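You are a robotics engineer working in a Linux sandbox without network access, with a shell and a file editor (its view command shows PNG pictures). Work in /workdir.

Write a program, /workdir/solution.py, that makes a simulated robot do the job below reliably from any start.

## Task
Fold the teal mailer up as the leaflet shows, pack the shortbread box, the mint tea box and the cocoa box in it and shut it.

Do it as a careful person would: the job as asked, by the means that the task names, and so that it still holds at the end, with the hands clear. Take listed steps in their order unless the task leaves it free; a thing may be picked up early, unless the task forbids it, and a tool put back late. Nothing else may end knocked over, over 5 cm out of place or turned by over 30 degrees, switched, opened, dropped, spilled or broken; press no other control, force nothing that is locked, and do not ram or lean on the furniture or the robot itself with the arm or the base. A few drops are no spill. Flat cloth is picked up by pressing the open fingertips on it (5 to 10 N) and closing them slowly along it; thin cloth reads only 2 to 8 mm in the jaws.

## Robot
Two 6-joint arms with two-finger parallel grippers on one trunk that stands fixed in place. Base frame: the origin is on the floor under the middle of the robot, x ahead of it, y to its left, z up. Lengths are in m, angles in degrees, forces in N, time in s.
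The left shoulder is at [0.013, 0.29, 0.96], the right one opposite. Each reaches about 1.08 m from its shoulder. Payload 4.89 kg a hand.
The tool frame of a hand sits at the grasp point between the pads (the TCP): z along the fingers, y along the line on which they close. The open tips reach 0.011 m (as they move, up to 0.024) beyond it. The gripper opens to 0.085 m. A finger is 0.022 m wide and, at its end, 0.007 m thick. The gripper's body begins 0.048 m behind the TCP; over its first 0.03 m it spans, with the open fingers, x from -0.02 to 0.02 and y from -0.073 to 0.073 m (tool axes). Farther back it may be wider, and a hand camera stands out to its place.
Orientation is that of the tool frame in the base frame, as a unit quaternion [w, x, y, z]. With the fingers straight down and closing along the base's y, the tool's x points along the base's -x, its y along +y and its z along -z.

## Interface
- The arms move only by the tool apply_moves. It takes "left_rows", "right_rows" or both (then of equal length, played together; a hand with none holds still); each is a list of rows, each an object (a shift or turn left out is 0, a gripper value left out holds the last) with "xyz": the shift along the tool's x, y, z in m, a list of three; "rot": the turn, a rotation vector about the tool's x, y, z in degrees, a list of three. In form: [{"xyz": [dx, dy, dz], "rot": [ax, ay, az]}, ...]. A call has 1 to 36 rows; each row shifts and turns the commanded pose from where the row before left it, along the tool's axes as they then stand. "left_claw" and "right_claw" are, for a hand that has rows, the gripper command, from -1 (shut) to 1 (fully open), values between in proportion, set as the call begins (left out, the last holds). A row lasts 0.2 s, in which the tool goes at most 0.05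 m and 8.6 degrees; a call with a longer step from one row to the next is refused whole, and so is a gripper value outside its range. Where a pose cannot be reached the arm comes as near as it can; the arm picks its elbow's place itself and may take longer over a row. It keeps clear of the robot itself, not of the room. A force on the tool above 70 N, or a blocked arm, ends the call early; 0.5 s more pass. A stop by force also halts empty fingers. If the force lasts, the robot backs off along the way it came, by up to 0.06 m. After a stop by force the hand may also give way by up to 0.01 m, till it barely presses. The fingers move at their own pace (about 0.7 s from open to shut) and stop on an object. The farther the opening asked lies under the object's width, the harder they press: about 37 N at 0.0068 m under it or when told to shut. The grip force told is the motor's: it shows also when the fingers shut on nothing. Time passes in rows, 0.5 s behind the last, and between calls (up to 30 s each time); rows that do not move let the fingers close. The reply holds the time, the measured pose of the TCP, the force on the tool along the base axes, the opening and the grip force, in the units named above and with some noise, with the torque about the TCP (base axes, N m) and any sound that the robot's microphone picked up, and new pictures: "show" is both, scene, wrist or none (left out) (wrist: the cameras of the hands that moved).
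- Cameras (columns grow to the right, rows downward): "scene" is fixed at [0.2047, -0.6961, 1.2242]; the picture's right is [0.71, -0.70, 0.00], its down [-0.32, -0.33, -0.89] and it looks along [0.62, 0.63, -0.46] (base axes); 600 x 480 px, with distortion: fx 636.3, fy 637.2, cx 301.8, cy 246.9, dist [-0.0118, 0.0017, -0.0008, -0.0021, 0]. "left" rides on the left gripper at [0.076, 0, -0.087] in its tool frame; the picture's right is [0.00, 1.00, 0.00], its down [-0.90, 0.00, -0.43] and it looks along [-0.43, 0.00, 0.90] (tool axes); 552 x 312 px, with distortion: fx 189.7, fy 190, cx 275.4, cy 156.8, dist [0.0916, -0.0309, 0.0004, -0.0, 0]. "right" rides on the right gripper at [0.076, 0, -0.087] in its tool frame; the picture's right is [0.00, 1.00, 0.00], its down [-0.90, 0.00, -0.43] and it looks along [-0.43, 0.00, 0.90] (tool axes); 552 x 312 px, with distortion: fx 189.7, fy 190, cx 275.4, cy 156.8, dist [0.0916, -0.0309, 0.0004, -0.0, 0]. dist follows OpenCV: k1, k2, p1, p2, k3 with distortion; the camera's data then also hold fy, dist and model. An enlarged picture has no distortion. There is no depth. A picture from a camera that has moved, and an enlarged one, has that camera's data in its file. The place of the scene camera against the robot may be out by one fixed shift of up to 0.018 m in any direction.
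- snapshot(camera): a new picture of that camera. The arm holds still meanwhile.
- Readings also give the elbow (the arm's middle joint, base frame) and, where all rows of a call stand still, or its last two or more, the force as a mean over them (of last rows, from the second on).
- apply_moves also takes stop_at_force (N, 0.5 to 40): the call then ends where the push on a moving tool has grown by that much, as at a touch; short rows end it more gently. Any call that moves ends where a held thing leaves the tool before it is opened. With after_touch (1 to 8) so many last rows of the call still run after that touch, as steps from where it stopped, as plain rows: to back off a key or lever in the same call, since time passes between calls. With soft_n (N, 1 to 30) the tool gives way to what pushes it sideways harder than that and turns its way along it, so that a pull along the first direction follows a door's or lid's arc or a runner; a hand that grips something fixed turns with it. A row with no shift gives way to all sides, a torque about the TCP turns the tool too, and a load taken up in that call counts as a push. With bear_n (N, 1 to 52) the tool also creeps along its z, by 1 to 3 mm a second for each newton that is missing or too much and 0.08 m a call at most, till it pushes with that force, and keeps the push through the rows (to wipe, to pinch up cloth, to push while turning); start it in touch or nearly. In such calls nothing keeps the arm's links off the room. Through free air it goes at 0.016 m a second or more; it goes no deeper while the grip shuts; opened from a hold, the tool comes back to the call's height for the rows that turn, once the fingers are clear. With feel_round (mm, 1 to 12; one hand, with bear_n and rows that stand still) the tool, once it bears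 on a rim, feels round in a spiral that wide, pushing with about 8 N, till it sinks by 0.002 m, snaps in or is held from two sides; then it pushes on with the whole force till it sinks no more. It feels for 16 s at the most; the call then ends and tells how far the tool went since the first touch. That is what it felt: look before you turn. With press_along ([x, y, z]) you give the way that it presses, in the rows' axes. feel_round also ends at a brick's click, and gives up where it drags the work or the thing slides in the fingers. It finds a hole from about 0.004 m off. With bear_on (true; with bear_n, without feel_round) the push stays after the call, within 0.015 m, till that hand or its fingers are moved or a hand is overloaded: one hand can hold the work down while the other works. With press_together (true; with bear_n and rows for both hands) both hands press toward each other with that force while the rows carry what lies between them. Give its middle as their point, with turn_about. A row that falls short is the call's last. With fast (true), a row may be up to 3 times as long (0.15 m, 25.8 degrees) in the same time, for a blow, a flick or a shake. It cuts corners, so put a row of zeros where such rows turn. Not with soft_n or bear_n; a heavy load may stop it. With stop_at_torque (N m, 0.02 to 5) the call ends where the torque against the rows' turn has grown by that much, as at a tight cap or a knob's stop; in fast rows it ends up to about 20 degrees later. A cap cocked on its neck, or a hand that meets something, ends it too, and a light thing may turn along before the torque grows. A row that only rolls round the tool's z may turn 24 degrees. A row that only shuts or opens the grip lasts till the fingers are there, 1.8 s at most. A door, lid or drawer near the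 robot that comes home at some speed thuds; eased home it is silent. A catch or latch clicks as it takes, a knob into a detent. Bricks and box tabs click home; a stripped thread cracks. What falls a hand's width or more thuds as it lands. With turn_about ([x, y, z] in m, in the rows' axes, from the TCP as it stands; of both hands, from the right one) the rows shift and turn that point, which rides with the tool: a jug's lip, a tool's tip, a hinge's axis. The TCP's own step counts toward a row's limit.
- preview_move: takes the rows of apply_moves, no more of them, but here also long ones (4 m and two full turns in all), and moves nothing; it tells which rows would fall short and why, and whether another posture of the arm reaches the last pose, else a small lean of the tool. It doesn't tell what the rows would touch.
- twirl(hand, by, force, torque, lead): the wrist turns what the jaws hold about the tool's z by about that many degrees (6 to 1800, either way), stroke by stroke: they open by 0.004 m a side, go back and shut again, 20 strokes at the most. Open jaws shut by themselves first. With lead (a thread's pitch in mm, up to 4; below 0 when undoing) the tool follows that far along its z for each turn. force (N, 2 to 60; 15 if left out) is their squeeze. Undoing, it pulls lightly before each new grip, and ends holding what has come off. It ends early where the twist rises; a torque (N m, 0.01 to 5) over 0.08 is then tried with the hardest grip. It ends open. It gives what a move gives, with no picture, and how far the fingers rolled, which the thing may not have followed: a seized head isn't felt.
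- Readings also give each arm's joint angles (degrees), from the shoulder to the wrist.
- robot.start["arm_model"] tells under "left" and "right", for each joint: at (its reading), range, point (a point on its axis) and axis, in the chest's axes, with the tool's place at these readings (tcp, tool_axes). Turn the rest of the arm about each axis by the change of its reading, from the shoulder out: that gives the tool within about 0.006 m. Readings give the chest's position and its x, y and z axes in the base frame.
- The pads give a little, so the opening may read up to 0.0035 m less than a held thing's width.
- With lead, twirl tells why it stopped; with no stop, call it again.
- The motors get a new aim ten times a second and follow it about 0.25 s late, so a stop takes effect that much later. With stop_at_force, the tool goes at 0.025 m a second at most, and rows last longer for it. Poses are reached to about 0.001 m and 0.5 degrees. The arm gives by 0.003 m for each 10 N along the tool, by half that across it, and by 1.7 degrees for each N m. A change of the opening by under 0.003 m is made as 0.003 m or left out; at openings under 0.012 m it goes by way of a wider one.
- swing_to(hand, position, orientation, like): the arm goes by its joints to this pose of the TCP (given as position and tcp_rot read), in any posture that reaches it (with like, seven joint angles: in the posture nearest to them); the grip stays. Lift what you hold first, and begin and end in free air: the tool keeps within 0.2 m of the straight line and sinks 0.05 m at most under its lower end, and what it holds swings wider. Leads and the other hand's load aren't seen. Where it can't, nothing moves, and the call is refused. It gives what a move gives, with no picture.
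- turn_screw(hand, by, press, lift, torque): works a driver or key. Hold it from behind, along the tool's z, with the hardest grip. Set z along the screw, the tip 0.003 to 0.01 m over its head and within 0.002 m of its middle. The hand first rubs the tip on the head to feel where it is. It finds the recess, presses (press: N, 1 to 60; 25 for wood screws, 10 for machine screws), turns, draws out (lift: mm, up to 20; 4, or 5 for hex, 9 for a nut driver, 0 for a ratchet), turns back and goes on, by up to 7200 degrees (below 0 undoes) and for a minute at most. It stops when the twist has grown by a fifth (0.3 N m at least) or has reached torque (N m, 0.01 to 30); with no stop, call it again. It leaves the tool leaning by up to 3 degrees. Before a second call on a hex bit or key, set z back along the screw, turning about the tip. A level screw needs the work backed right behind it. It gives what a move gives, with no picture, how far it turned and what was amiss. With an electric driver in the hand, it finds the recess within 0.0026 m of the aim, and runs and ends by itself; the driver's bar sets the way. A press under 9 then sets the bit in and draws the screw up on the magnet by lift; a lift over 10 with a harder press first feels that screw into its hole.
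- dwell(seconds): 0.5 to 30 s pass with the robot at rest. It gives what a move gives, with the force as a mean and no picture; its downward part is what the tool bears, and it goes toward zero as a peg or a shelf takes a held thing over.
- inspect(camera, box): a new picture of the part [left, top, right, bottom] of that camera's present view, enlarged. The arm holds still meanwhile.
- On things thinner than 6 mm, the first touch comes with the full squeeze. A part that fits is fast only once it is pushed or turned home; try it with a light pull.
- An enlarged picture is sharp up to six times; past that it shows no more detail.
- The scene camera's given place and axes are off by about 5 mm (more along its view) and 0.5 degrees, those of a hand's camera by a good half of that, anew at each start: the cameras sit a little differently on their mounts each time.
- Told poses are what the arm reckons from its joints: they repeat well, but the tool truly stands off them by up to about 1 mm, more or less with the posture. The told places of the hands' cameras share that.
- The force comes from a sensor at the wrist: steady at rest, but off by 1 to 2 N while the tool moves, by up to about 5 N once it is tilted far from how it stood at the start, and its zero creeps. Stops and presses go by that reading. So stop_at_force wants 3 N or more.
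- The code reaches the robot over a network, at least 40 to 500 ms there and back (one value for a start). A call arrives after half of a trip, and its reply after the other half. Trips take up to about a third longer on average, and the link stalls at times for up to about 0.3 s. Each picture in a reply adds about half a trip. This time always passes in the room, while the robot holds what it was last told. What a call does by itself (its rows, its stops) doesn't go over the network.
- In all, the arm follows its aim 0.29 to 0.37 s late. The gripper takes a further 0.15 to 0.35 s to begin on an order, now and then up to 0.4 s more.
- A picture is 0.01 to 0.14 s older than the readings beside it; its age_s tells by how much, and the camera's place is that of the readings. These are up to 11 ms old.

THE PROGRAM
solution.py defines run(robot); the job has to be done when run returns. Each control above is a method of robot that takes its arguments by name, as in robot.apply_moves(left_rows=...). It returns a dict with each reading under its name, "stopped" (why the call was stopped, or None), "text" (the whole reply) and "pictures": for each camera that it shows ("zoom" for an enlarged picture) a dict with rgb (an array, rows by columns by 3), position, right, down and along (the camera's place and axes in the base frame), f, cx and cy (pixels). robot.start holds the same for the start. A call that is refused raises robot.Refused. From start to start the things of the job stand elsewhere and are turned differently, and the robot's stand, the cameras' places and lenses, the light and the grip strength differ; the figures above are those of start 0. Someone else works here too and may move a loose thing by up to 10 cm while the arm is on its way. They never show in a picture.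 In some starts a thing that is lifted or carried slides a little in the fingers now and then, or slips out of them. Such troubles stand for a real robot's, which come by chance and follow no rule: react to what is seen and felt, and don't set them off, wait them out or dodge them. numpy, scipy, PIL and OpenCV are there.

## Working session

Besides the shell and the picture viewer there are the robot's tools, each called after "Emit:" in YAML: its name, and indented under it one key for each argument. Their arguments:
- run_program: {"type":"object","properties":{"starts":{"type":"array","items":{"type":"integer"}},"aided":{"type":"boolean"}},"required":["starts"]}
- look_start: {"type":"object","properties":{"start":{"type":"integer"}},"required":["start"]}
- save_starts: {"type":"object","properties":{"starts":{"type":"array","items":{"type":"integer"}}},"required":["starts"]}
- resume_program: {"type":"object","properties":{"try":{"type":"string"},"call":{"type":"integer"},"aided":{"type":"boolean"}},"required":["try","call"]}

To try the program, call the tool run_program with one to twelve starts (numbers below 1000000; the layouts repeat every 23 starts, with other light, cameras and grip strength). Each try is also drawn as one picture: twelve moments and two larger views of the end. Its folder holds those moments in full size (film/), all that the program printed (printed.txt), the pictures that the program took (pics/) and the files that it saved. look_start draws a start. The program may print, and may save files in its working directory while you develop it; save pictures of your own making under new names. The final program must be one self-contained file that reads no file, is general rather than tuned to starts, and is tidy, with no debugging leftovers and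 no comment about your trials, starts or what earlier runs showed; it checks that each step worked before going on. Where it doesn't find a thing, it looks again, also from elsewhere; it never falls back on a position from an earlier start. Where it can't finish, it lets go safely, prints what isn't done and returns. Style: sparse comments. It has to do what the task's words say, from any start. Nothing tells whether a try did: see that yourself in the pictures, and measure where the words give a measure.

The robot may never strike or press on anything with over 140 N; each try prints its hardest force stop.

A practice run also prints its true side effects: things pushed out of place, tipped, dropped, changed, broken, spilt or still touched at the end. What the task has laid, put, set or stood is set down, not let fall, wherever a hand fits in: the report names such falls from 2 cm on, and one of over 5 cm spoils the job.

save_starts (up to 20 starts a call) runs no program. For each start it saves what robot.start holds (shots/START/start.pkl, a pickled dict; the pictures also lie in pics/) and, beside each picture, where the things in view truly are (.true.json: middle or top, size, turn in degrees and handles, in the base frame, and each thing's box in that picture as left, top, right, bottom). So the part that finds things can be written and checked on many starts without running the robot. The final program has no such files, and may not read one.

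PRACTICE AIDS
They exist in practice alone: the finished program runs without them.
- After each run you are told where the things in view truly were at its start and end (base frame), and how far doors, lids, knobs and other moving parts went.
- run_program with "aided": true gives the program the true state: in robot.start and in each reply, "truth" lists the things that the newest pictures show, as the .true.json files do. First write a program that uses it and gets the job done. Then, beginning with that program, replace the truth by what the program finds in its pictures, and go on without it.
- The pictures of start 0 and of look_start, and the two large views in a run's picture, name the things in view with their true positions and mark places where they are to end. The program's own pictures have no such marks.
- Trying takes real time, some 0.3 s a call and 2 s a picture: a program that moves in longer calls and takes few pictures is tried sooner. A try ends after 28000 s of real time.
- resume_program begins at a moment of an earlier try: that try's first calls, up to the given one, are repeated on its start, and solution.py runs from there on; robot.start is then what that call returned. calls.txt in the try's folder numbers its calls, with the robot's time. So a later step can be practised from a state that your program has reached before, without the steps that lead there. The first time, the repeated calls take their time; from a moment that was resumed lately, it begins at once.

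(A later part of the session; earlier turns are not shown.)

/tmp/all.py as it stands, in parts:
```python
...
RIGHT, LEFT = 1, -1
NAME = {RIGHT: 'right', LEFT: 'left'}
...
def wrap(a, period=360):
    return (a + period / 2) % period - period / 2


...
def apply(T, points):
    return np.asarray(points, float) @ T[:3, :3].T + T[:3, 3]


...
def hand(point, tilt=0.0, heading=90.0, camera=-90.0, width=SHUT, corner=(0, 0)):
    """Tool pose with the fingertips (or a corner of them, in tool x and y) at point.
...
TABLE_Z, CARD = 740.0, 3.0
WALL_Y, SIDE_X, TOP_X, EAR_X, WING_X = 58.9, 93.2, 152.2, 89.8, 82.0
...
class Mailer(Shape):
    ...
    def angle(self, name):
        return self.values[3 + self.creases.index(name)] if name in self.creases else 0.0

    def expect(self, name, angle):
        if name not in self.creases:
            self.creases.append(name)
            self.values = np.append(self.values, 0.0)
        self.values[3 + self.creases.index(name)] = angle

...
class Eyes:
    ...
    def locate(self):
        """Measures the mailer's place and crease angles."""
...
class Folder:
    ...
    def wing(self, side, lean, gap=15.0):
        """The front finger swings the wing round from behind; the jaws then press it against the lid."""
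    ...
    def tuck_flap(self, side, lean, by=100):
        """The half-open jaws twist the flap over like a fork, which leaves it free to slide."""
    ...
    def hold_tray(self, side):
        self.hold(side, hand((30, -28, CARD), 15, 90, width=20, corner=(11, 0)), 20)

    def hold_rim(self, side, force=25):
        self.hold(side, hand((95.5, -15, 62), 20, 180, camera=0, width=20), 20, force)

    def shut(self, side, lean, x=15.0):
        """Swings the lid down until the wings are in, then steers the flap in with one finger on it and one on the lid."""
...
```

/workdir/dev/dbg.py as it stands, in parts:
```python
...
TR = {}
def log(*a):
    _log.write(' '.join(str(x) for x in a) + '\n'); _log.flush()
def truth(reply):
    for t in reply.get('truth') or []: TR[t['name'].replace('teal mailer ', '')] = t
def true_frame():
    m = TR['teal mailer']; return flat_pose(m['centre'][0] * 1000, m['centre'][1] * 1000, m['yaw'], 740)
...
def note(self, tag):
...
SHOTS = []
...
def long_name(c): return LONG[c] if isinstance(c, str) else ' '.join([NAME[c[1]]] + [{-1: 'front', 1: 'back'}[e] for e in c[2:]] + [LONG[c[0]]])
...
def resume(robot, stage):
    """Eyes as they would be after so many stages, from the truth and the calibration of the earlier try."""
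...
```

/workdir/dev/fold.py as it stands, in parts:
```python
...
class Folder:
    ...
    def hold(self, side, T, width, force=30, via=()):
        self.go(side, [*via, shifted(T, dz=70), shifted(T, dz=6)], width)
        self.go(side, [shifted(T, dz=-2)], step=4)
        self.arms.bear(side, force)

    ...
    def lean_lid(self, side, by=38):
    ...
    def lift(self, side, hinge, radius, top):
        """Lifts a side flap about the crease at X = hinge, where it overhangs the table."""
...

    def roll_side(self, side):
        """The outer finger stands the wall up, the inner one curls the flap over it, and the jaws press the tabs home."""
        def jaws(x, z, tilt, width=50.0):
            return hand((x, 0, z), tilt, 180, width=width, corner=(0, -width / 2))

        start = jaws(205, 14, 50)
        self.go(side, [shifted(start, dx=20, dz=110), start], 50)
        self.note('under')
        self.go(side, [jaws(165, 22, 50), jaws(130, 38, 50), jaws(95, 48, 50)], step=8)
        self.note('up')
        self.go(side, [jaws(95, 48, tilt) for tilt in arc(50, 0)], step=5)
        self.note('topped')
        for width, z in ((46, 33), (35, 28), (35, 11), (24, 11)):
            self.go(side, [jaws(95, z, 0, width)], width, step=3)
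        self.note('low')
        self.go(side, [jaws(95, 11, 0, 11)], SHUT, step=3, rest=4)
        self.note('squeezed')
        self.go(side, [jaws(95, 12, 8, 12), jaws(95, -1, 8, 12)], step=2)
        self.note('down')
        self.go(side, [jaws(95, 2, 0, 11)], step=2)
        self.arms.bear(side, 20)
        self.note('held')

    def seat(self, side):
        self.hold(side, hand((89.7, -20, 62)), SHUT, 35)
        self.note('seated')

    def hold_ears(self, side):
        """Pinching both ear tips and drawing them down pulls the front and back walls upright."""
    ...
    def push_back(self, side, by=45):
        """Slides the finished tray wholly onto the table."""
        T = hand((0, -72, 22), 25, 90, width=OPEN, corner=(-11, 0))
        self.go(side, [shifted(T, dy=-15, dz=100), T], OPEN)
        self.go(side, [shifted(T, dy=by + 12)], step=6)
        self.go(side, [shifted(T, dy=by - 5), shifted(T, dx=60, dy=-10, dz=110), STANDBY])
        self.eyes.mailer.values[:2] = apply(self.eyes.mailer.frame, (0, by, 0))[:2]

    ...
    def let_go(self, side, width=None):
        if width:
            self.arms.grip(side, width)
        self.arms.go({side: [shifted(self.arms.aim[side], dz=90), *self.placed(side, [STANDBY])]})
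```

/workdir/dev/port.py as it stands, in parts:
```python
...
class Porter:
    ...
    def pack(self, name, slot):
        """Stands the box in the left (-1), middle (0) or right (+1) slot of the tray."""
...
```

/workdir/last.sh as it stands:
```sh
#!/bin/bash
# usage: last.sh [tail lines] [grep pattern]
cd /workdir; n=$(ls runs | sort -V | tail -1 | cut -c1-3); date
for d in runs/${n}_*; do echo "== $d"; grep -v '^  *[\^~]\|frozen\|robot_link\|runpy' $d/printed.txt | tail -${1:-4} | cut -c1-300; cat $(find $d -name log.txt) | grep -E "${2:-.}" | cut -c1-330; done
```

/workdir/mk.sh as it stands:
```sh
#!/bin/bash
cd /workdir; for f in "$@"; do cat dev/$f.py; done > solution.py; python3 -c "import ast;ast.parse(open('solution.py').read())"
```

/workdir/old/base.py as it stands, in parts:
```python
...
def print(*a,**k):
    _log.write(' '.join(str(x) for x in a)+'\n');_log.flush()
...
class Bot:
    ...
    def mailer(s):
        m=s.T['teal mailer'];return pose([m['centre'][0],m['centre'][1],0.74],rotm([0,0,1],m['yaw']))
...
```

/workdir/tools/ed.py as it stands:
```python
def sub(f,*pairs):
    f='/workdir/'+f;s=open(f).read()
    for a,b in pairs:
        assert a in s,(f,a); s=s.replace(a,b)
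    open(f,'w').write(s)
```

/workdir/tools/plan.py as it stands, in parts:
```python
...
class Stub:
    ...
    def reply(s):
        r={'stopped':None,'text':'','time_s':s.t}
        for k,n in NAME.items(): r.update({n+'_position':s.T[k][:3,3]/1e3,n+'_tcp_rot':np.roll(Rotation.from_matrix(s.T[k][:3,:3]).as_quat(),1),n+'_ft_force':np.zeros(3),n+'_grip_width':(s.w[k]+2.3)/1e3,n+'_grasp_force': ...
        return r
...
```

```bash
cd /workdir && cat dev/dbg.py dev/t5.py dev/t6.py dev/cal.py; cat tools/cal.py tools/plan.py tools/vis.py tools/lay.py tools/pics.py
```

```text
import pickle
_log = open('log.txt', 'w')
TR = {}
def log(*a):
    _log.write(' '.join(str(x) for x in a) + '\n'); _log.flush()
def truth(reply):
    for t in reply.get('truth') or []: TR[t['name'].replace('teal mailer ', '')] = t
def true_frame():
    m = TR['teal mailer']; return flat_pose(m['centre'][0] * 1000, m['centre'][1] * 1000, m['yaw'], 740)
SHORT = lambda n: ''.join(w[0] for w in n.split())
LOOK = True; HIDE = []
def note(self, tag):
    a = self.arms; sur = 'OPT' in globals()
    extra = [l for l in a.reply['text'].split('\n') if l and not l.startswith(('time_s', 'left_', 'right_', 'chest', 'left joints', 'right joints'))]
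    if sur: truth(a.reply)
    elif LOOK:
        for t in TR.values(): t['old'] = 1
        truth(a.robot.snapshot(camera='scene'))
    D = np.linalg.inv(self.eyes.mailer.frame) @ true_frame() if 'teal mailer' in TR else np.eye(4)
    R = self.eyes.mailer.frame[:3, :3].T
    log(f"{a.reply['time_s']:6.1f} {tag:11s}", 'off', D[:2, 3].round(), round(yaw_of(D), 1), 'tilt', TR.get('teal mailer', {}).get('tilt'), '|', *[f"{SHORT(k)}{'?' if 'old' in t else '='}{t['now']:.0f}" for k, t in sorted(TR.items()) if abs(t.get('now', 0)) > 1.5 and not (HIDE and SHORT(k) in HIDE)],
        '| L', (R @ a.force(LEFT)).round(), round(a.width(LEFT)), 'R', (R @ a.force(RIGHT)).round(), round(a.width(RIGHT)), *extra, a.robot.touched() if sur else '')
Folder.note = note

def aided_drag(a, goal, side=RIGHT):
    G = hand((0, 30, CARD), width=OPEN)
    for it in range(6):
        M = true_frame(); d = apart(M, goal); log('drag', M[:2, 3], yaw_of(M))
        if d[0] < 2.5 and d[1] < 1.5: break
        aim = blend(M, goal, 1.2)
        a.go({side: [shifted(M @ G, dz=30), shifted(M @ G, dz=2)]}, {side: OPEN})
        a.go({side: [shifted(M @ G, dz=-3)]}, step=2)
        a.go({side: [shifted(aim @ G, dz=-3)]}, step=20)
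        a.go({side: [shifted(aim @ G, dz=30)]}, show='wrist'); truth(a.reply)

def relocate(self):
    a = self.arms
    truth(a.reply if 'OPT' in globals() else a.robot.snapshot(camera='scene'))
    self.frame = true_frame()
Folder.relocate = relocate


SHOTS = []
def keep(tag, reply):
    truth(reply)
    for name, p in reply['pictures'].items():
        SHOTS.append(dict(tag=tag, name=name, pic=p, reply={k: v for k, v in reply.items() if k not in ('pictures', 'arm_model')}, truth={k: dict(v) for k, v in TR.items()}))
    pickle.dump(SHOTS, open('shots.pkl', 'wb'))

def f1(x): return str(np.round(x, 2).tolist() if isinstance(x, (np.ndarray, float, np.floating)) else {k: round(float(v), 2) for k, v in x.items()} if isinstance(x, dict) else x)
LONG = {'front': 'front wall', 'back': 'back wall', 'lid': 'lid', 'flap': 'tuck flap', 'ear': 'ear', 'wing': 'lid wing', 'outer': 'outer wall', 'top': 'wall top', 'inner': 'inner wall'}
def long_name(c): return LONG[c] if isinstance(c, str) else ' '.join([NAME[c[1]]] + [{-1: 'front', 1: 'back'}[e] for e in c[2:]] + [LONG[c[0]]])
def eyes_note(self, tag, *more):
    out = []
    if tag in BOXES:
        b = self.boxes[tag]; t = TR.get(tag + ' box'); out = [b.values, 'h', b.size[2], 'q', getattr(b, 'quality', None)]
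        if t: out += ['err', np.r_[b.values[:2] - np.array(t['centre'][:2]) * 1e3, wrap(b.values[2] - t['yaw'], 180)].round(1)]
    if tag in ('survey', 'locate'):
        m = self.mailer; t = TR.get('teal mailer'); out = [m.values[:3].round(1)]
        if t: out += ['err', np.r_[m.values[:2] - np.array(t['centre'][:2]) * 1e3, wrap(m.values[2] - t['yaw'])].round(1)]
        out += [f"{SHORT(long_name(c))}={m.angle(c):.0f}" + (f"/{TR[long_name(c)]['now']:.0f}{'?' * ('old' in TR[long_name(c)])}" if long_name(c) in TR else '') for c in m.creases]
    log(f"{self.arms.reply['time_s']:6.1f} {tag:11s}", *map(f1, out), *map(f1, more))
Eyes.note = eyes_note
def eyes_look(self, paths):
    self.arms.go(paths, dict.fromkeys(paths, OPEN), rest=2); views = []
    for t in TR.values(): t['old'] = 1
    for side in paths:
        r = self.arms.robot.snapshot(camera=NAME[side]); truth(r); views.append(View(r['pictures'][NAME[side]], self.mounts[side]))
        SHOTS.append(dict(name=NAME[side], pic=r['pictures'][NAME[side]], t=self.arms.reply['time_s'], mount=self.mounts[side], truth={k: dict(v) for k, v in TR.items()},
            mailer=self.mailer and (self.mailer.values.copy(), list(self.mailer.creases))))
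    pickle.dump(SHOTS, open('shots.pkl', 'wb'))
    return views
Eyes.look = eyes_look
def eyes_peek(self, side):
    if 'STUB' in globals(): return
    r = self.arms.robot.snapshot(camera=NAME[side]); truth(r)
    SHOTS.append(dict(name=NAME[side], peek=1, T=self.arms.measured(side), w=self.arms.width(side), pic=r['pictures'][NAME[side]], t=self.arms.reply['time_s'], mount=self.mounts[side], truth={k: dict(v) for k, v in TR.items()}))
Eyes.peek = eyes_peek

STAGES = [[('back', 75), ('lid', 3)], [('front', 77)], [(('ear', RIGHT, d), 82) for d in NAME], [(('ear', LEFT, d), 82) for d in NAME], [(('top', s), 41) for s in NAME] + [(('outer', s), 0) for s in NAME],
    [('front', 90), ('back', 90), ('lid', -19), *[((c, s), 90) for c in ('outer', 'top', 'inner') for s in NAME], *[(('ear', s, d), 90) for s in NAME for d in NAME]], [('flap', 55), (('wing', RIGHT), 95)], [(('wing', LEFT), 95)]]
def resume(robot, stage):
    """Eyes as they would be after so many stages, from the truth and the calibration of the earlier try."""
    if 'left_position' not in robot.start: robot.start = robot.dwell(seconds=0.5)
    a = Arms(robot); e = Eyes(a)
    for c in ('scene',): truth(robot.snapshot(camera=c))
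    t = TR['teal mailer']; e.mailer = Mailer(t['centre'][0] * 1e3, t['centre'][1] * 1e3, t['yaw'])
    for c, v in sum(STAGES[:stage], []): e.mailer.expect(c, v)
    e.station = flat_pose(CAL['edge'] - TABLE_EDGE_Y, MIDDLE_Y, -90, TABLE_Z); a.y_range = (-780, 530)
    for s in NAME: e.mounts[s][:] = CAL[NAME[s]]
    for n, z in BOXES.items(): e.boxes[n] = Box(n, z, *CAL[n])
    x, y = GRID[..., 0], GRID[..., 1]; bl = (x > 1030) & (y > -260) & (y < 140) | (y < -680) | (y > 465) | (x > CAL['edge'] + 700); e.room_map = cv2.distanceTransform((~bl).astype(np.uint8), cv2.DIST_L2, 5) * CELL
    return a, e, Folder(a, e), Porter(a, e)
LOOK = False; LOST = []
def run(robot):
    a = Arms(robot); e = Eyes(a); truth(robot.start); f = Folder(a, e); p = Porter(a, e)
    def see(*exp):
        if exp and LOST: raise Failed('lost twice')
        for c, v in exp: e.mailer.expect(c, v)
        try: e.locate()
        except Failed: log('lost'); LOST.extend([1] * (e.mailer.angle('outer') < 1 and exp != () and exp[0][0] in ('back', 'front') and len(exp) < 3))
        if 'STUB' in globals(): return
        truth(robot.snapshot(camera='scene')); SHOTS[-1]['truth'] = {k: dict(v) for k, v in TR.items()}
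        t = TR['teal mailer']; e.mailer.values[:3] = t['centre'][0] * 1e3, t['centre'][1] * 1e3, t['yaw']
        for c in e.mailer.creases:
            if long_name(c) in TR and 'old' not in TR[long_name(c)]: e.mailer.expect(c, TR[long_name(c)]['now'])
        f.note('TRUE')
    try:
        e.survey(); p.slide_blank(); see()
        f.both([STANDBY], [STANDBY])
        f.back_wall(); see(('back', 78), ('lid', 0)); f.front_wall(); f.let_go(LEFT); see(('front', 78))
        for side in (RIGHT, LEFT):
            f.hold_floor(-side); f.ear(side, -1); f.ear(side, 1); f.go(side, [STANDBY]); f.let_go(-side); see((('ear', side, -1), 83), (('ear', side, 1), 83))
        for side in (LEFT, RIGHT):
            f.crease_top(side); f.both([STANDBY], [STANDBY]); see((('top', side), 41), (('outer', side), 3))
        f.hold_ears(RIGHT); f.lean_lid(LEFT); f.lift(LEFT, SIDE_X, 45, 70); f.roll_side(LEFT); f.let_go(RIGHT, 30)
        f.lift(RIGHT, SIDE_X, 45, 70); f.roll_side(RIGHT); f.let_go(LEFT, 30); f.seat(LEFT); f.let_go(RIGHT, 30); f.seat(RIGHT); f.let_go(LEFT); f.let_go(RIGHT)
        see(('front', 90), ('back', 90), ('lid', -19), *[((c, s), 90) for c in ('outer', 'top', 'inner') for s in NAME], *[(('ear', s, d), 90) for s in NAME for d in NAME])
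        f.push_back(RIGHT); see(); lean = -e.mailer.angle('lid')
        f.hold_tray(LEFT); f.tuck_flap(RIGHT, lean); f.wing(RIGHT, lean); f.let_go(LEFT); see(('flap', 55), (('wing', RIGHT), 95)); lean = -e.mailer.angle('lid')
        f.hold_tray(RIGHT); f.wing(LEFT, lean); f.let_go(RIGHT); see((('wing', LEFT), 95))
        for name, slot in (('shortbread', 1), ('mint tea', -1), ('cocoa', 0)):
            p.pack(name, slot); see()
            if 'STUB' not in globals(): t = TR[name + ' box']; log('PACKED', name, apply(np.linalg.inv(true_frame()), np.array(t['centre']) * 1e3).round(1), wrap(t['yaw'] - TR['teal mailer']['yaw'] - 90, 180))
        f.hold_rim(LEFT); f.shut(RIGHT, -e.mailer.angle('lid')); f.let_go(RIGHT); f.let_go(LEFT); see(('lid', 90), ('flap', 90))
    except Failed as x: log('FAILED', x, a.reply['text'][-300:])
def run(robot):
    a, e, f, p = resume(robot, 5)
    f.note('start'); f.hold_ears(RIGHT); f.lean_lid(LEFT); f.lift(LEFT, SIDE_X, 45, 70)
CAL = {'right': [1.73, 0.65, -4.78, -0.04, 0.2, -0.0], 'left': [0.7, 2.37, -2.43, -0.08, -0.13, -0.24], 'edge': 569.45, 'shortbread': [889.0, -579.0, -171.0], 'mint tea': [883.0, 379.0, 144.0], 'cocoa': [803.0, -459.0, -167.0]}
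import sys,re;sys.path[:0]=['/workdir/tools'];import lay,numpy as np
r=sys.argv[1];t=float(sys.argv[2]);S=[s for s in lay.shots(r) if s['t']<=t];C={s['name']:np.round(s['mount'],2).tolist() for s in S}
C['edge']=float(re.search(r'survey.*, ([\d.]+)\]$',open(f'/workdir/runs/{r}/log.txt').read(),re.M).group(1))
for n in('shortbread','mint tea','cocoa'): b=S[-1]['truth'][n+' box'];C[n]=[b['centre'][0]*1e3,b['centre'][1]*1e3,b['yaw']]
open('/workdir/dev/cal.py','w').write(f'CAL = {C}\n');print(C)
print([l.strip() for l in open(f'/workdir/runs/{r}/calls.txt') if abs(float(l.split()[1])-t)<2])
"""dry run of a whole program on saved layouts with a kinematic stub and perfect eyes: python3 tools/plan.py files... [starts=..]"""
import sys,os;sys.path[:0]=['/workdir/tools'];import lay,time,traceback
os.chdir('/tmp');o=dict(a.split('=') for a in sys.argv[1:] if '=' in a);STUB=1
open('/tmp/all.py','w').write(''.join(open(f'/workdir/dev/{f}.py').read() for f in sys.argv[1:] if '=' not in f));exec(compile(open('/tmp/all.py').read(),'/tmp/all.py','exec'))
np.set_printoptions(precision=0,suppress=True,linewidth=200)
class Stub:
    Refused=KeyError
    def __init__(s): s.T={1:hand((550,-300,1000),camera=180),-1:hand((550,100,1000),camera=180)};s.t=0;s.w={1:85,-1:85};s.start=s.reply();s.gap=999;s.ymax=0
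    def reply(s):
        r={'stopped':None,'text':'','time_s':s.t}
        for k,n in NAME.items(): r.update({n+'_position':s.T[k][:3,3]/1e3,n+'_tcp_rot':np.roll(Rotation.from_matrix(s.T[k][:3,:3]).as_quat(),1),n+'_ft_force':np.zeros(3),n+'_grip_width':(s.w[k]+2.3)/1e3,n+'_grasp_force':20})
        return r
    def dwell(s,seconds): s.t+=seconds;return s.reply()
    def apply_moves(s,**k):
        s.t+=.9
        for i in range(len(k.get('left_rows') or k['right_rows'])):
            s.t+=.2
            for h,n in NAME.items():
                if n+'_claw' in k: s.w[h]=(k[n+'_claw']+1)*42.5
                if n+'_rows' in k: r=k[n+'_rows'][i];s.T[h]=s.T[h]@pose(np.array(r['xyz'])*1e3,turn(r['rot'],1))
            s.gap=min(s.gap,arm_gap(s.T[1],s.T[-1]));s.ymax=max(s.ymax,solve_arm(-1,s.T[-1])[1][:,1].max())
        return s.reply()
def survey(e):
    global E;E=e
    T=lay.truths(st);m=T['teal mailer'];e.mailer=Mailer(m['centre'][0]*1e3,m['centre'][1]*1e3,m['yaw']);edge=620 if st in(3,8,10) else 570
    e.station=flat_pose(edge-TABLE_EDGE_Y,MIDDLE_Y,-90,TABLE_Z);e.arms.y_range=(-780,530)
    for n,z in BOXES.items(): t=T[n+' box'];e.boxes[n]=Box(n,z,t['centre'][0]*1e3,t['centre'][1]*1e3,t['yaw'])
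    x,y=GRID[...,0],GRID[...,1];bl=(x>1030)&(y>-260)&(y<140)|(y<-680)|(y>465)|(x>edge+700);e.room_map=cv2.distanceTransform((~bl).astype(np.uint8),cv2.DIST_L2,5)*CELL
Eyes.survey=survey;Eyes.look=lambda e,paths,**k:e.arms.go(paths);Eyes.locate=lambda e,*a,**k:e.arms.go({s:[e.station@mirrored(WATCH[0],s)] for s in NAME})
Eyes.note=lambda e,tag,*m:L.append(f'cage{m[0]:.0f}/{m[1]}') if tag=='cage' else L.append(tag[0]) if tag in BOXES else None
Folder.note=lambda *a:None
def log(*a): L.append(' '.join(map(str,a)))
find_box=lambda n,v,near:Box(n,E.boxes[n].size,*E.boxes[n].values)
for st in eval(o.get('starts','range(20)')):
    L=[];r=Stub();t=time.time();run(r)
    print(st,*L,'gap %.0f y %.0f robot %.0f t %.1f'%(r.gap,r.ymax,r.t,time.time()-t))
import sys,time;sys.path[:0]=['/workdir/tools']
import lay
for f in('core','shape','see'): exec(compile(open(f'/workdir/dev/{f}.py').read(),f,'exec'))
np.set_printoptions(precision=1,suppress=True,linewidth=200)
def true_pose(T):
    m=T['teal mailer'];M=Mailer(m['centre'][0]*1e3,m['centre'][1]*1e3,m['yaw'])
    return M.values
def draw(view,shapes,k=1):
    im=cv2.resize(np.ascontiguousarray(view.lens['rgb']),None,fx=k,fy=k,interpolation=cv2.INTER_CUBIC)
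    for s in shapes:
        for f in s.faces(view.told[:3,3]):
            uv=view.project(f);uv=uv[np.isfinite(uv).all(1)]
            if len(uv)>2: cv2.polylines(im,[np.round(((np.clip(uv,-3e3,3e3)+.5)*k-.5)*16).astype(np.int32)],True,(255,0,255),1,cv2.LINE_AA,4)
    return im
import json,glob,numpy as np,pickle
def truths(s):
    T={}
    for f in glob.glob(f'/workdir/shots/{s}/pics/*.true.json'):
        d=json.load(open(f))
        for t in (d if isinstance(d,list) else d.get('things',d)): T[t['name']]=t
    return T
def start(s): return pickle.load(open(f'/workdir/shots/{s}/start.pkl','rb'))
def shots(run): return pickle.load(open(f'/workdir/runs/{run}/shots.pkl','rb'))
def sheet(I,n=3,path='/workdir/v/m.png'):
    import cv2
    I=list(I);I+=[I[0]*0]*(-len(I)%n)
    cv2.imwrite(path,np.vstack([np.hstack(I[i:i+n]) for i in range(0,len(I),n)])[...,::-1])
import sys,glob,cv2;sys.path[:0]=['/workdir/tools'];import lay
r=sys.argv[1];F=sorted(glob.glob(f'/workdir/runs/{r}*/pics/*_{sys.argv[2]}.png'));F=[F[i] for i in eval(sys.argv[3])]
c=eval(sys.argv[4]) if len(sys.argv)>4 else None
I=[cv2.imread(f)[...,::-1] for f in F]
if c: I=[cv2.resize(i[c[1]:c[3],c[0]:c[2]],None,fx=c[4],fy=c[4],interpolation=cv2.INTER_CUBIC) for i in I]
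lay.sheet(I,int(sys.argv[5]) if len(sys.argv)>5 else 3)
```

View /workdir/start0/pics/000_scene.png

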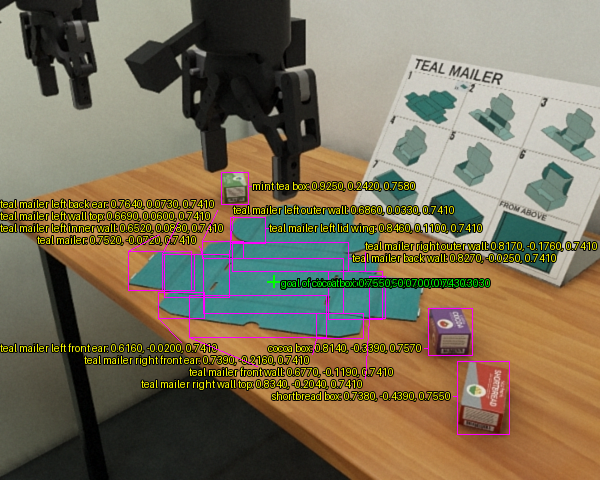

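```bash
cd /workdir && cat tools/ed.py && python3 - <<'E'
import sys;sys.path[:0]=['tools']
from ed import sub
sub('dev/fold.py',("""    def roll_side(self, side):""","""    def crease_wall(self, side):
        self.hold(-side, hand((-40, 0, CARD), 25, 180, camera=0, width=20, corner=(11, 0)), 20, 35)
        self.lift(side, SIDE_X, 45, 70)
        self.let_go(-side)

    def roll_side(self, side):"""))
E
cat > dev/t6.py <<'E'
LOOK = False
def run(robot):
    a, e, f, p = resume(robot, 5)
    def see(*exp):
        for c, v in exp: e.mailer.expect(c, v)
        try: e.locate()
        except Failed: log('lost')
        truth(robot.snapshot(camera='scene')); SHOTS[-1]['truth'] = {k: dict(v) for k, v in TR.items()}
        t = TR['teal mailer']; e.mailer.values[:3] = t['centre'][0] * 1e3, t['centre'][1] * 1e3, t['yaw']
        for c in e.mailer.creases:
            if long_name(c) in TR and 'old' not in TR[long_name(c)]: e.mailer.expect(c, TR[long_name(c)]['now'])
        f.note('TRUE')
    try:
        for side in (RIGHT, LEFT):
            f.crease_wall(side); see((('outer', side), 25))
        f.hold_ears(RIGHT); f.lean_lid(LEFT); f.roll_side(LEFT); f.let_go(RIGHT, 30)
        f.roll_side(RIGHT); f.let_go(LEFT, 30); f.seat(LEFT); f.let_go(RIGHT, 30); f.seat(RIGHT); f.let_go(LEFT); f.let_go(RIGHT)
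        see(('front', 90), ('back', 90), ('lid', -19), *[((c, s), 90) for c in ('outer', 'top', 'inner') for s in NAME], *[(('ear', s, d), 90) for s in NAME for d in NAME])
        f.push_back(RIGHT); see(); lean = -e.mailer.angle('lid')
        f.hold_tray(LEFT); f.tuck_flap(RIGHT, lean); f.wing(RIGHT, lean); f.let_go(LEFT); see(('flap', 55), (('wing', RIGHT), 95)); lean = -e.mailer.angle('lid')
        f.hold_tray(RIGHT); f.wing(LEFT, lean); f.let_go(RIGHT); see((('wing', LEFT), 95))
        for name, slot in (('shortbread', 1), ('mint tea', -1), ('cocoa', 0)):
            p.pack(name, slot); see()
            t = TR[name + ' box']; log('PACKED', name, apply(np.linalg.inv(true_frame()), np.array(t['centre']) * 1e3).round(1), wrap(t['yaw'] - TR['teal mailer']['yaw'] - 90, 180))
        f.hold_rim(LEFT); f.shut(RIGHT, -e.mailer.angle('lid')); f.let_go(RIGHT); f.let_go(LEFT); see(('lid', 90), ('flap', 90))
    except Failed as x: log('FAILED', x, a.reply['text'][-300:])
E
./mk.sh core shape see eyes port fold shut dbg cal t6; ls runs | tail -8
```

```text
def sub(f,*pairs):
    f='/workdir/'+f;s=open(f).read()
    for a,b in pairs:
        assert a in s,(f,a); s=s.replace(a,b)
    open(f,'w').write(s)
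030_start13
030_start3
030_start5
031_start13
031_start3
031_start5
031_start9
032_start5
```

Emit:
resume_program:
  try: "031_start5"
  call: 150
  aided: true

```text
start 5: the program ran to its end; ended at 502 s after 79 calls; force stops 0; side effects: tea mailer on the floor; picture: runs/033_start5/film.png
truly, at the start (base frame, m): teal mailer middle [0.777, -0.161, 0.741], turned -2.0 degrees; shortbread box middle [0.935, -0.372, 0.755], turned -171.0 degrees; teal mailer inside top [0.777, -0.157, 0.743], turned -2.0 degrees; mint tea box middle [0.88, 0.201, 0.758], turned 144.0 degrees; cocoa box middle [0.797, -0.382, 0.757], turned -166.0 degrees; teal mailer left lid wing middle [0.679, 0.019, 0.741], turned to 0.0 degrees (shut 90.0, open 0.0); teal mailer left front ear middle [0.659, -0.245, 0.741], turned to -0.0 degrees (shut 90.0, open 0.0); teal mailer left back ear middle [0.664, -0.07, 0.741], turned to 0.0 degrees (shut 90.0, open 0.0); teal mailer tuck flap middle [0.785, 0.097, 0.741], turned to -0.0 degrees (shut 90.0, open 0.0); teal mailer lid middle [0.783, 0.014, 0.741], turned to -0.0 degrees (shut 90.0, open 0.0); teal mailer left inner wall middle [0.589, -0.155, 0.741], turned to -0.0 degrees (shut 90.0, open 0.0); teal mailer left wall top middle [0.621, -0.156, 0.741], turned to -0.0 degrees (shut 90.0, open 0.0); teal mailer left outer wall middle [0.654, -0.157, 0.741], turned to -0.0 degrees (shut 90.0, open 0.0)
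truly, at the end (base frame, m): teal mailer middle [0.092, -0.528, 0.057], turned 35.0 degrees; shortbread box middle [0.889, -0.579, 0.755], turned -171.0 degrees; teal mailer inside top [0.09, -0.525, 0.053], turned 35.0 degrees; mint tea box middle [0.883, 0.379, 0.758], turned 144.0 degrees; cocoa box middle [0.803, -0.459, 0.757], turned -167.0 degrees
truly, parts that move: teal mailer left lid wing turns from 90 (shut) to 0 (open) degrees: 0 at the start, 0 to 0 on the way, 0 at the end; teal mailer left front ear turns from 90 (shut) to 0 (open) degrees: -0 at the start, -0 to 110.7 on the way, 97.2 at the end; teal mailer left back ear turns from 90 (shut) to 0 (open) degrees: 0 at the start, 0 to 110.7 on the way, 97.1 at the end; teal mailer tuck flap turns from 90 (shut) to 0 (open) degrees: -0 at the start, -0 to 1.3 on the way, 1.3 at the end; teal mailer lid turns from 90 (shut) to 0 (open) degrees: -0 at the start, -37.2 to 0.9 on the way, -17.6 at the end; teal mailer left inner wall turns from 90 (shut) to 0 (open) degrees: -0 at the start, -0 to 74.8 on the way, 63.8 at the end; teal mailer left wall top turns from 90 (shut) to 0 (open) degrees: -0 at the start, -0 to 156.3 on the way, 114.5 at the end; teal mailer left outer wall turns from 90 (shut) to 0 (open) degrees: -0 at the start, -0 to 76.9 on the way, 16.5 at the end
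```

```bash
cd /workdir && ./last.sh 3 | cut -c1-260
```

```text
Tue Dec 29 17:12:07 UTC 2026
== runs/033_start5
 349.1 lift over   off [-0.  0.] -0.0 tilt 0 | fw=76 lbe=82 lfe=81 rbe=81 rfe=82 | L [-4. -5. 35.] 22 R [ 1. -0. -2.] 0 
 353.6 lift        off [-0.  0.] -0.0 tilt 0 | fw=76 lbe=82 lfe=81 rbe=81 rfe=82 | L [-3. -5. 35.] 22 R [-1.  0. -2.] 0 
 361.5 locate      [603.5, -40.8, -89.2] err [-0.5, 0.2, -0.2] bw=71 l=3/1? fw=73/76 rbe=82/81? rfe=82/82 lbe=83/82 lfe=82/81 rwt=41/40 lwt=43 row=40/40 low=-1 0.88
 361.5 TRUE        off [0. 0.] -0.0 tilt 0 | fw=76 lbe=82 lfe=81 rbe?81 rfe=82 row=40 rwt=40 | L [1. 0. 0.] 85 R [-0.  0. -1.] 85 
 377.4 lift over   off [0. 0.] -0.0 tilt 0 | fw=76 lbe=82 lfe=81 rbe?81 rfe=82 row=40 rwt=40 | L [-1.  1.  2.] 0 R [ 1. -5. 34.] 21 
 381.0 lift        off [0. 0.] -0.0 tilt 0 | fw=76 lbe=82 lfe=81 rbe?81 rfe=82 row=40 rwt=40 | L [1. 0. 1.] 0 R [ 2. -5. 34.] 21 
 388.1 locate      [604.0, -41.5, -89.1] err [0.0, -0.5, -0.1] bw=71 l=3/1? fw=73/76? rbe=82/81? rfe=82/82 lbe=82/82? lfe=81/81 rwt=41/40 lwt=41/40 row=40/40 low=39/40 0.78
 388.1 TRUE        off [0. 0.] -0.0 tilt 0 | fw?76 lbe?82 lfe=81 low=40 lwt=40 rbe?81 rfe=82 row=40 rwt=40 | L [0. 1. 1.] 85 R [ 0. -0. -1.] 85 
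 393.9 pinched     off [0. 0.] -0.0 tilt 0 | fw?76 lbe?82 lfe=81 low=40 lwt=40 rbe?81 rfe=82 row=40 rwt=40 | L [0. 1. 1.] 85 R [-1.  0. -0.] 3 
 397.9 ears held   off [0. 0.] -0.0 tilt 0 | fw?76 lbe?82 lfe=81 low=40 lwt=40 rbe?81 rfe=82 row=40 rwt=40 | L [0. 1. 1.] 85 R [-2. -5. 21.] 3 
 406.4 lid back    off [0. 0.] -0.0 tilt 0 | fw?76 lbe?82 lfe=81 low=40 lwt=40 rbe?81 rfe=82 row=40 rwt=40 | L [ 2. -1.  3.] 0 R [-3. -2. 23.] 3 
 408.3 lid         off [0. 0.] -0.0 tilt 0 | fw?76 lbe?82 lfe=81 low=40 lwt=40 rbe?81 rfe=82 row=40 rwt=40 | L [1. 1. 2.] 0 R [-1. -1. 25.] 3 
 411.3 under       off [0. 0.] -0.0 tilt 0 | fw?76 lbe?82 lfe=81 low=40 lwt=40 rbe?81 rfe=82 row=40 rwt=40 | L [-1.  2. -1.] 50 R [-1. -3. 25.] 3 
 415.3 up          off [0. 0.] -0.0 tilt 0 | fw?76 lbe?82 lfe=81 low=40 lwt=40 rbe?81 rfe=82 row=40 rwt=40 | L [-3.  1.  0.] 50 R [-3. -1. 24.] 3 
 419.2 topped      off [0. 0.] -0.0 tilt 0 | fw?76 lbe?82 lfe=81 low=40 lwt=40 rbe?81 rfe=82 row=40 rwt=40 | L [-1.  1.  2.] 50 R [-2.  0. 24.] 3 
 425.7 low         off [0. 0.] -0.0 tilt 0 | fw?76 lbe?82 lfe=81 low=40 lwt=40 rbe?81 rfe=82 row=40 rwt=40 | L [2. 2. 5.] 25 R [-2.  0. 24.] 3 
 427.9 squeezed    off [0. 0.] -0.0 tilt 0 | fw?76 lbe?82 lfe=81 low=40 lwt=40 rbe?81 rfe=82 row=40 rwt=40 | L [ 3. -1.  7.] 3 R [-2. -0. 23.] 3 
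 430.6 down        off [0. 0.] -0.0 tilt 0 | fw?76 lbe?82 lfe=81 low=40 lwt=40 rbe?81 rfe=82 row=40 rwt=40 | L [ 4. -4. 31.] 6 R [-4.  0. 25.] 3 
 433.6 held        off [0. 0.] -0.0 tilt 0 | fw?76 lbe?82 lfe=81 low=40 lwt=40 rbe?81 rfe=82 row=40 rwt=40 | L [-1. -2. 20.] 3 R [-1. -2. 24.] 3 
 442.7 under       off [0. 0.] -0.0 tilt 0 | fw?76 lbe?82 lfe=81 low=40 lwt=40 rbe?81 rfe=82 row=40 rwt=40 | L [-2. -3. 20.] 3 R [-1.  1. -2.] 50 
 447.4 up          off [0. 0.] -0.0 tilt 0 | fw?76 lbe?82 lfe=81 low=40 lwt=40 rbe?81 rfe=82 row=40 rwt=40 | L [-0. -1. 21.] 3 R [ 2. -2.  8.] 53 
 451.0 topped      off [0. 0.] -0.0 tilt 0 | fw?76 lbe?82 lfe=81 low=40 lwt=40 rbe?81 rfe=82 row=40 rwt=40 | L [-0. -1. 21.] 3 R [ 1. -0.  5.] 52 
 459.0 low         off [0. 0.] -0.0 tilt 0 | fw?76 lbe?82 lfe=81 low=40 lwt=40 rbe?81 rfe=82 row=40 rwt=40 | L [-0. -1. 21.] 3 R [0. 3. 2.] 68 
 461.2 squeezed    off [0. 0.] -0.0 tilt 0 | fw?76 lbe?82 lfe=81 low=40 lwt=40 rbe?81 rfe=82 row=40 rwt=40 | L [-1. -2. 22.] 3 R [1. 1. 2.] 66 
 463.8 down        off [0. 0.] -0.0 tilt 0 | fw?76 lbe?82 lfe=81 low=40 lwt=40 rbe?81 rfe=82 row=40 rwt=40 | L [ 0. -1. 20.] 3 R [-6. -1. 12.] 68 
 466.9 held        off [0. 0.] -0.0 tilt 0 | fw?76 lbe?82 lfe=81 low=40 lwt=40 rbe?81 rfe=82 row=40 rwt=40 | L [ 0. -0. 20.] 3 R [-1. -0. 18.] 66 
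 476.0 seated      off [0. 0.] -0.0 tilt 0 | fw?76 lbe?82 lfe=81 low=40 lwt=40 rbe?81 rfe=82 row=40 rwt=40 | L [-4. -5. 33.] 0 R [ 0. -1. 20.] 66 
 490.4 seated      off [0. 0.] -0.0 tilt 0 | fw?76 lbe?82 lfe=81 low=40 lwt=40 rbe?81 rfe=82 row=40 rwt=40 | L [0. 1. 1.] 0 R [0. 0. 0.] 65 
 498.0 locate      [568.6, -41.0, -87.3] err [476.6, 487.0, -122.3] bw=93 l=-18/1? fw=90/76? rbe=90/81? rfe=90/82? lbe=90/82? lfe=90/81? rwt=90/40? lwt=90/40? row=90/40? low=90/40? riw=90/1? liw=90/1? 0.01
 498.0 locate      [747.8, -27.8, -85.8] err [655.8, 500.2, -120.8] bw=90 l=-19/1? fw=90/76? rbe=90/81? rfe=90/82? lbe=90/82? lfe=90/81? rwt=90/40? lwt=90/40? row=90/40? low=90/40? riw=90/1? liw=90/1? 0.02
 501.1 locate      [604.0, -41.0, -89.0] err [512.0, 487.0, -124.0] bw=90 l=-19/1? fw=90/76? rbe=90/81? rfe=90/82? lbe=90/82? lfe=90/81? rwt=90/40? lwt=90/40? row=90/40? low=90/40? riw=90/1? liw=90/1? 0.0
 501.1 locate      [464.0, 99.0, -57.0] err [372.0, 627.0, -92.0] bw=90 l=-19/1? fw=90/76? rbe=90/81? rfe=90/82? lbe=90/82? lfe=90/81? rwt=90/40? lwt=90/40? row=90/40? low=90/40? riw=90/1? liw=90/1? 0.0
lost
 501.1 TRUE        off [0. 0.] -0.0 tilt 70 | fw?76 lbe?82 lfe?81 low?40 lwt?40 rbe?81 rfe?82 row?40 rwt?40 | L [ 1. -0.  0.] 85 R [ 0.  0. -1.] 85 
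FAILED the right hand cannot reach [ 142. -599.  767.] 2, 113.2, 69.9, -62.1]
right_elbow: [0.0379, -0.4129, 1.3839]
left joints allow a turn about the tool's z of: [120.0, -220.0]
right joints allow a turn about the tool's z of: [230.0, -110.0]
chest position: [0.0001, 0.0001, 0.96]
chest axes: [[1.0, 0.0, -0.0001], [0.0, 1.0, 0.0], [0.0001, 0.0, 1.0]]
```

View /workdir/runs/033_start5/film.png

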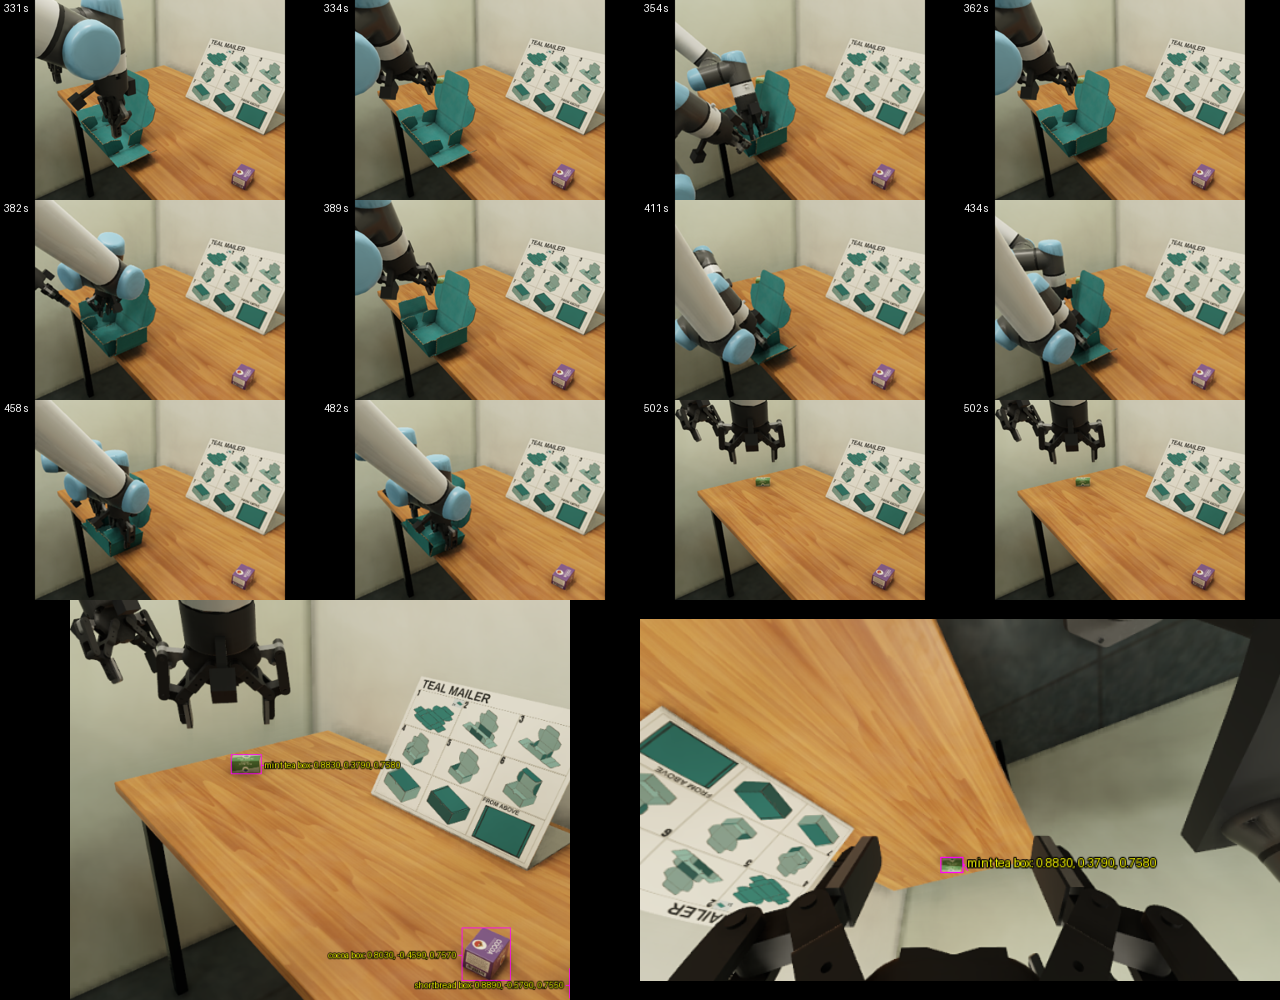

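```bash
cd /workdir && grep -E "lift|under|up |topped|low |squeezed|down|held|seated|pinched" runs/024_start19/log.txt | cut -c1-230 | tail -32; ls runs/033_start5/film; ls runs
```

```text
  59.5 held        off [ 0. -3.] -1.0 tilt 0 | bw=8 l=6 | L [-3.  1. 36.] 86 R [ 1. -0. -2.] 0 
  69.1 back up     off [ 0. -3.] -1.0 tilt 0 | bw=86 l=10 tf=2 | L [-3.  1. 36.] 86 R [-1.  3. -1.] 0 
 246.6 lift over   off [0. 0.] 0.0 tilt 0 | bw=72 fw=76 lbe=82 lfe=85 liw=10 lwt=77 rbe=84 rfe=83 tf?2 | L [-3.  1. -1.] 0 R [ 4. -8. 35.] 21 
 251.3 lift        off [0. 0.] 0.0 tilt 0 | bw=72 fw=76 lbe=82 lfe=85 lwt=42 rbe=84 rfe=83 tf?2 | L [0. 1. 0.] 0 R [ 5. -7. 35.] 21 
 278.8 lift over   off [-0.  1.] 0.0 tilt 0 | bw=72 fw=76 lbe=82 lfe=85 lwt?42 rbe=84 rfe=83 riw=10 rwt=74 tf?2 | L [-4. -4. 34.] 22 R [ 4. -3. -0.] 0 
 284.3 lift        off [-0.  1.] 0.0 tilt 0 | bw=72 fw=76 lbe=82 lfe=85 lwt?42 rbe=84 rfe=83 rwt=40 tf?2 | L [-4. -4. 35.] 22 R [ 2. -2. -1.] 0 
 297.1 pinched     off [-1. -1.] 0.0 tilt 0 | bw=72 fw=76 lbe=82 lfe=85 lwt?42 rbe=86 rfe=86 rwt=40 tf?2 | L [0. 2. 0.] 20 R [ 1. -1.  0.] 3 
 302.2 ears held   off [-1.  1.] 0.0 tilt 1 | bw=92 fw=92 lbe=82 lfe=85 lwt?42 rbe=88 rfe=88 rwt=40 tf?2 | L [-0.  1.  0.] 20 R [-1. -5. 22.] 3 
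 325.7 lift over   off [-0.  4.] -1.0 tilt 2 | bw=90 fw=92 lbe?82 lfe=89 low=66 lwt=42 l?-19 rbe=89 rfe=88 row=2 rwt=40 | L [-1.  1. -1.] 0 R [ 1. -3. 25.] 3 
 330.2 lift        off [-0.  3.] -1.0 tilt 1 | bw=90 fw=92 lbe?82 lfe=88 low?66 lwt=42 l?-19 rbe=89 rfe=88 rwt=40 | L [-0.  0.  2.] 0 R [ 0. -2. 24.] 3 
 333.8 under       off [-0.  3.] -1.0 tilt 1 | bw=90 fw=92 lbe?82 lfe=88 low=34 lwt=42 l?-19 rbe=89 rfe=88 rwt=40 | L [-1.  1.  0.] 50 R [-0. -3. 23.] 3 
 338.7 up          off [-0.  3.] -1.0 tilt 0 | bw?90 fw?92 lbe=89 lfe=90 liw=3 low=88 lwt=54 l?-19 rbe=88 rfe=88 rwt=40 | L [-3.  1. -0.] 50 R [ 0. -2. 23.] 3 
 342.7 topped      off [-0.  3.] -1.0 tilt 0 | bw?90 fw=92 lbe=90 lfe=90 liw=38 low=90 lwt=72 l?-19 rbe=88 rfe=88 rwt=40 | L [-2.  2.  3.] 51 R [-1. -1. 24.] 3 
 354.7 low         off [-0.  2.] 0.0 tilt 0 | bw?90 fw=91 lbe=90 lfe=90 liw=68 low=89 lwt=94 l?-19 rbe=88 rfe=88 rwt=40 | L [5. 2. 0.] 26 R [ 0. -3. 26.] 3 
 357.7 squeezed    off [-0.  2.] 0.0 tilt 0 | bw?90 fw=91 lbe=90 lfe=90 liw=109 low=90 lwt=71 l?-19 rbe=88 rfe=88 rwt=40 | L [-0.  1.  2.] 9 R [ 0. -2. 26.] 3 
 361.1 down        off [-0.  2.] 0.0 tilt 0 | bw?90 fw=91 lbe=90 lfe=90 liw=109 low=90 lwt=71 l?-19 rbe=88 rfe=88 rwt=40 | L [ 4. -3. 22.] 13 R [-1. -2. 24.] 3 
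 365.8 held        off [-0.  2.] 0.0 tilt 0 | bw?90 fw=91 lbe=90 lfe=90 liw=100 low=90 lwt=81 l?-19 rbe=89 rfe=88 rwt=40 | L [-2. -3. 20.] 9 R [-0. -2. 24.] 3 
 386.6 lift over   off [1. 6.] 0.0 tilt 1 | bw=90 fw=90 lbe=90 lfe=90 liw=100 low=90 lwt=81 l?-19 rbe?89 rfe=88 row=67 rwt=40 | L [-3.  1. 17.] 9 R [ 3. -3. -3.] 0 
 391.2 lift        off [1. 5.] 0.0 tilt 0 | bw=90 fw=90 lbe=90 lfe=90 liw=100 low=90 lwt=81 l?-19 rbe?89 rfe=85 row?67 rwt=40 | L [-2.  2. 22.] 9 R [ 1. -2. -1.] 0 
 394.8 under       off [1. 5.] 0.0 tilt 0 | bw=90 fw=90 lbe=90 lfe=90 liw=100 low=90 lwt=81 l?-19 rbe?89 rfe=85 row=35 rwt=40 | L [-0.  2. 18.] 9 R [-0. -0. -1.] 50 
 399.7 up          off [1. 5.] 0.0 tilt 0 | bw?90 fw?90 lbe=90 lfe=90 liw=99 low=90 lwt=81 l?-19 rbe=90 rfe=90 riw=3 row=89 rwt=51 | L [-1.  2. 20.] 9 R [ 2. -0. -0.] 50 
 403.6 topped      off [1. 5.] 0.0 tilt 0 | bw?90 fw=90 lbe=90 lfe=90 liw=99 low=90 lwt=81 l?-19 rbe=90 rfe=90 riw=9 row=90 rwt=97 | L [-1.  2. 21.] 9 R [0. 2. 1.] 50 
 413.8 low         off [1. 5.] 0.0 tilt 0 | bw?90 fw=90 lbe=90 lfe=90 liw=99 low=90 lwt=81 l?-19 rbe=90 rfe=90 riw=67 row=89 rwt=94 | L [-2.  1. 20.] 9 R [-1.  1.  0.] 26 
 417.0 squeezed    off [1. 5.] 0.0 tilt 0 | bw?90 fw=90 lbe=90 lfe=90 liw=99 low=90 lwt=81 l?-19 rbe=90 rfe=90 riw=108 row=90 rwt=72 | L [-1.  2. 21.] 9 R [ 2. -1.  4.] 9 
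 420.5 down        off [1. 5.] 0.0 tilt 0 | bw?90 fw=90 lbe=90 lfe=90 liw=99 low=90 lwt=81 l?-19 rbe=90 rfe=90 riw=106 row=90 rwt=74 | L [-1.  3. 21.] 9 R [-1. -6. 28.] 14 
 425.1 held        off [1. 5.] 0.0 tilt 0 | bw?90 fw=90 lbe=90 lfe=90 liw=99 low=90 lwt=81 l?-19 rbe=90 rfe=90 riw=100 row=90 rwt=81 | L [-1.  3. 19.] 9 R [ 4. -3. 22.] 9 
 438.0 seated      off [1. 5.] 0.0 tilt 0 | bw?90 fw?90 lbe=90 lfe=90 liw=87 low=90 lwt=94 l?-19 rbe=90 rfe=90 riw=100 row=90 rwt=81 | L [-3. -7. 34.] 0 R [ 3. -2. 21.] 9 
 450.7 seated      off [1. 6.] 0.0 tilt 0 | bw?90 fw?90 lbe=90 lfe=90 liw=86 low=90 lwt=94 l?-19 rbe=90 rfe=90 riw=86 row=90 rwt=94 | L [-2. -5. 33.] 0 R [-1. -6. 34.] 0 
00_331s.png
01_334s.png
02_354s.png
03_362s.png
04_382s.png
05_389s.png
06_411s.png
07_434s.png
08_458s.png
09_482s.png
10_502s.png
11_502s.png
002_start4
003_start19
004_start19
005_start19
006_start19
007_start12
008_start12
009_start12
010_start12
011_start12
012_start12
013_start19
014_start19
015_start19
016_start19
017_start19
018_start19
019_start19
020_start19
021_start19
022_start19
023_start19
024_start19
025_start19
026_start19
027_start1
027_start13
027_start17
027_start3
027_start4
027_start8
027_start9
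028_start0
028_start13
028_start4
029_start13
030_start0
030_start13
030_start3
030_start5
031_start13
031_start3
031_start5
031_start9
032_start5
033_start5
```

```bash
cd /workdir && python3 - <<'E'
import cv2,numpy as np
I=[cv2.imread(f'runs/033_start5/film/{n}.png') for n in('01_334s','05_389s','06_411s','07_434s')]
print(I[0].shape)
I=[cv2.resize(i[150:450,40:400],None,fx=1.7,fy=1.7,interpolation=cv2.INTER_CUBIC) for i in I]
cv2.imwrite('v/m.png',np.vstack([np.hstack(I[:2]),np.hstack(I[2:])]))
E
```

```text
(400, 640, 3)
```

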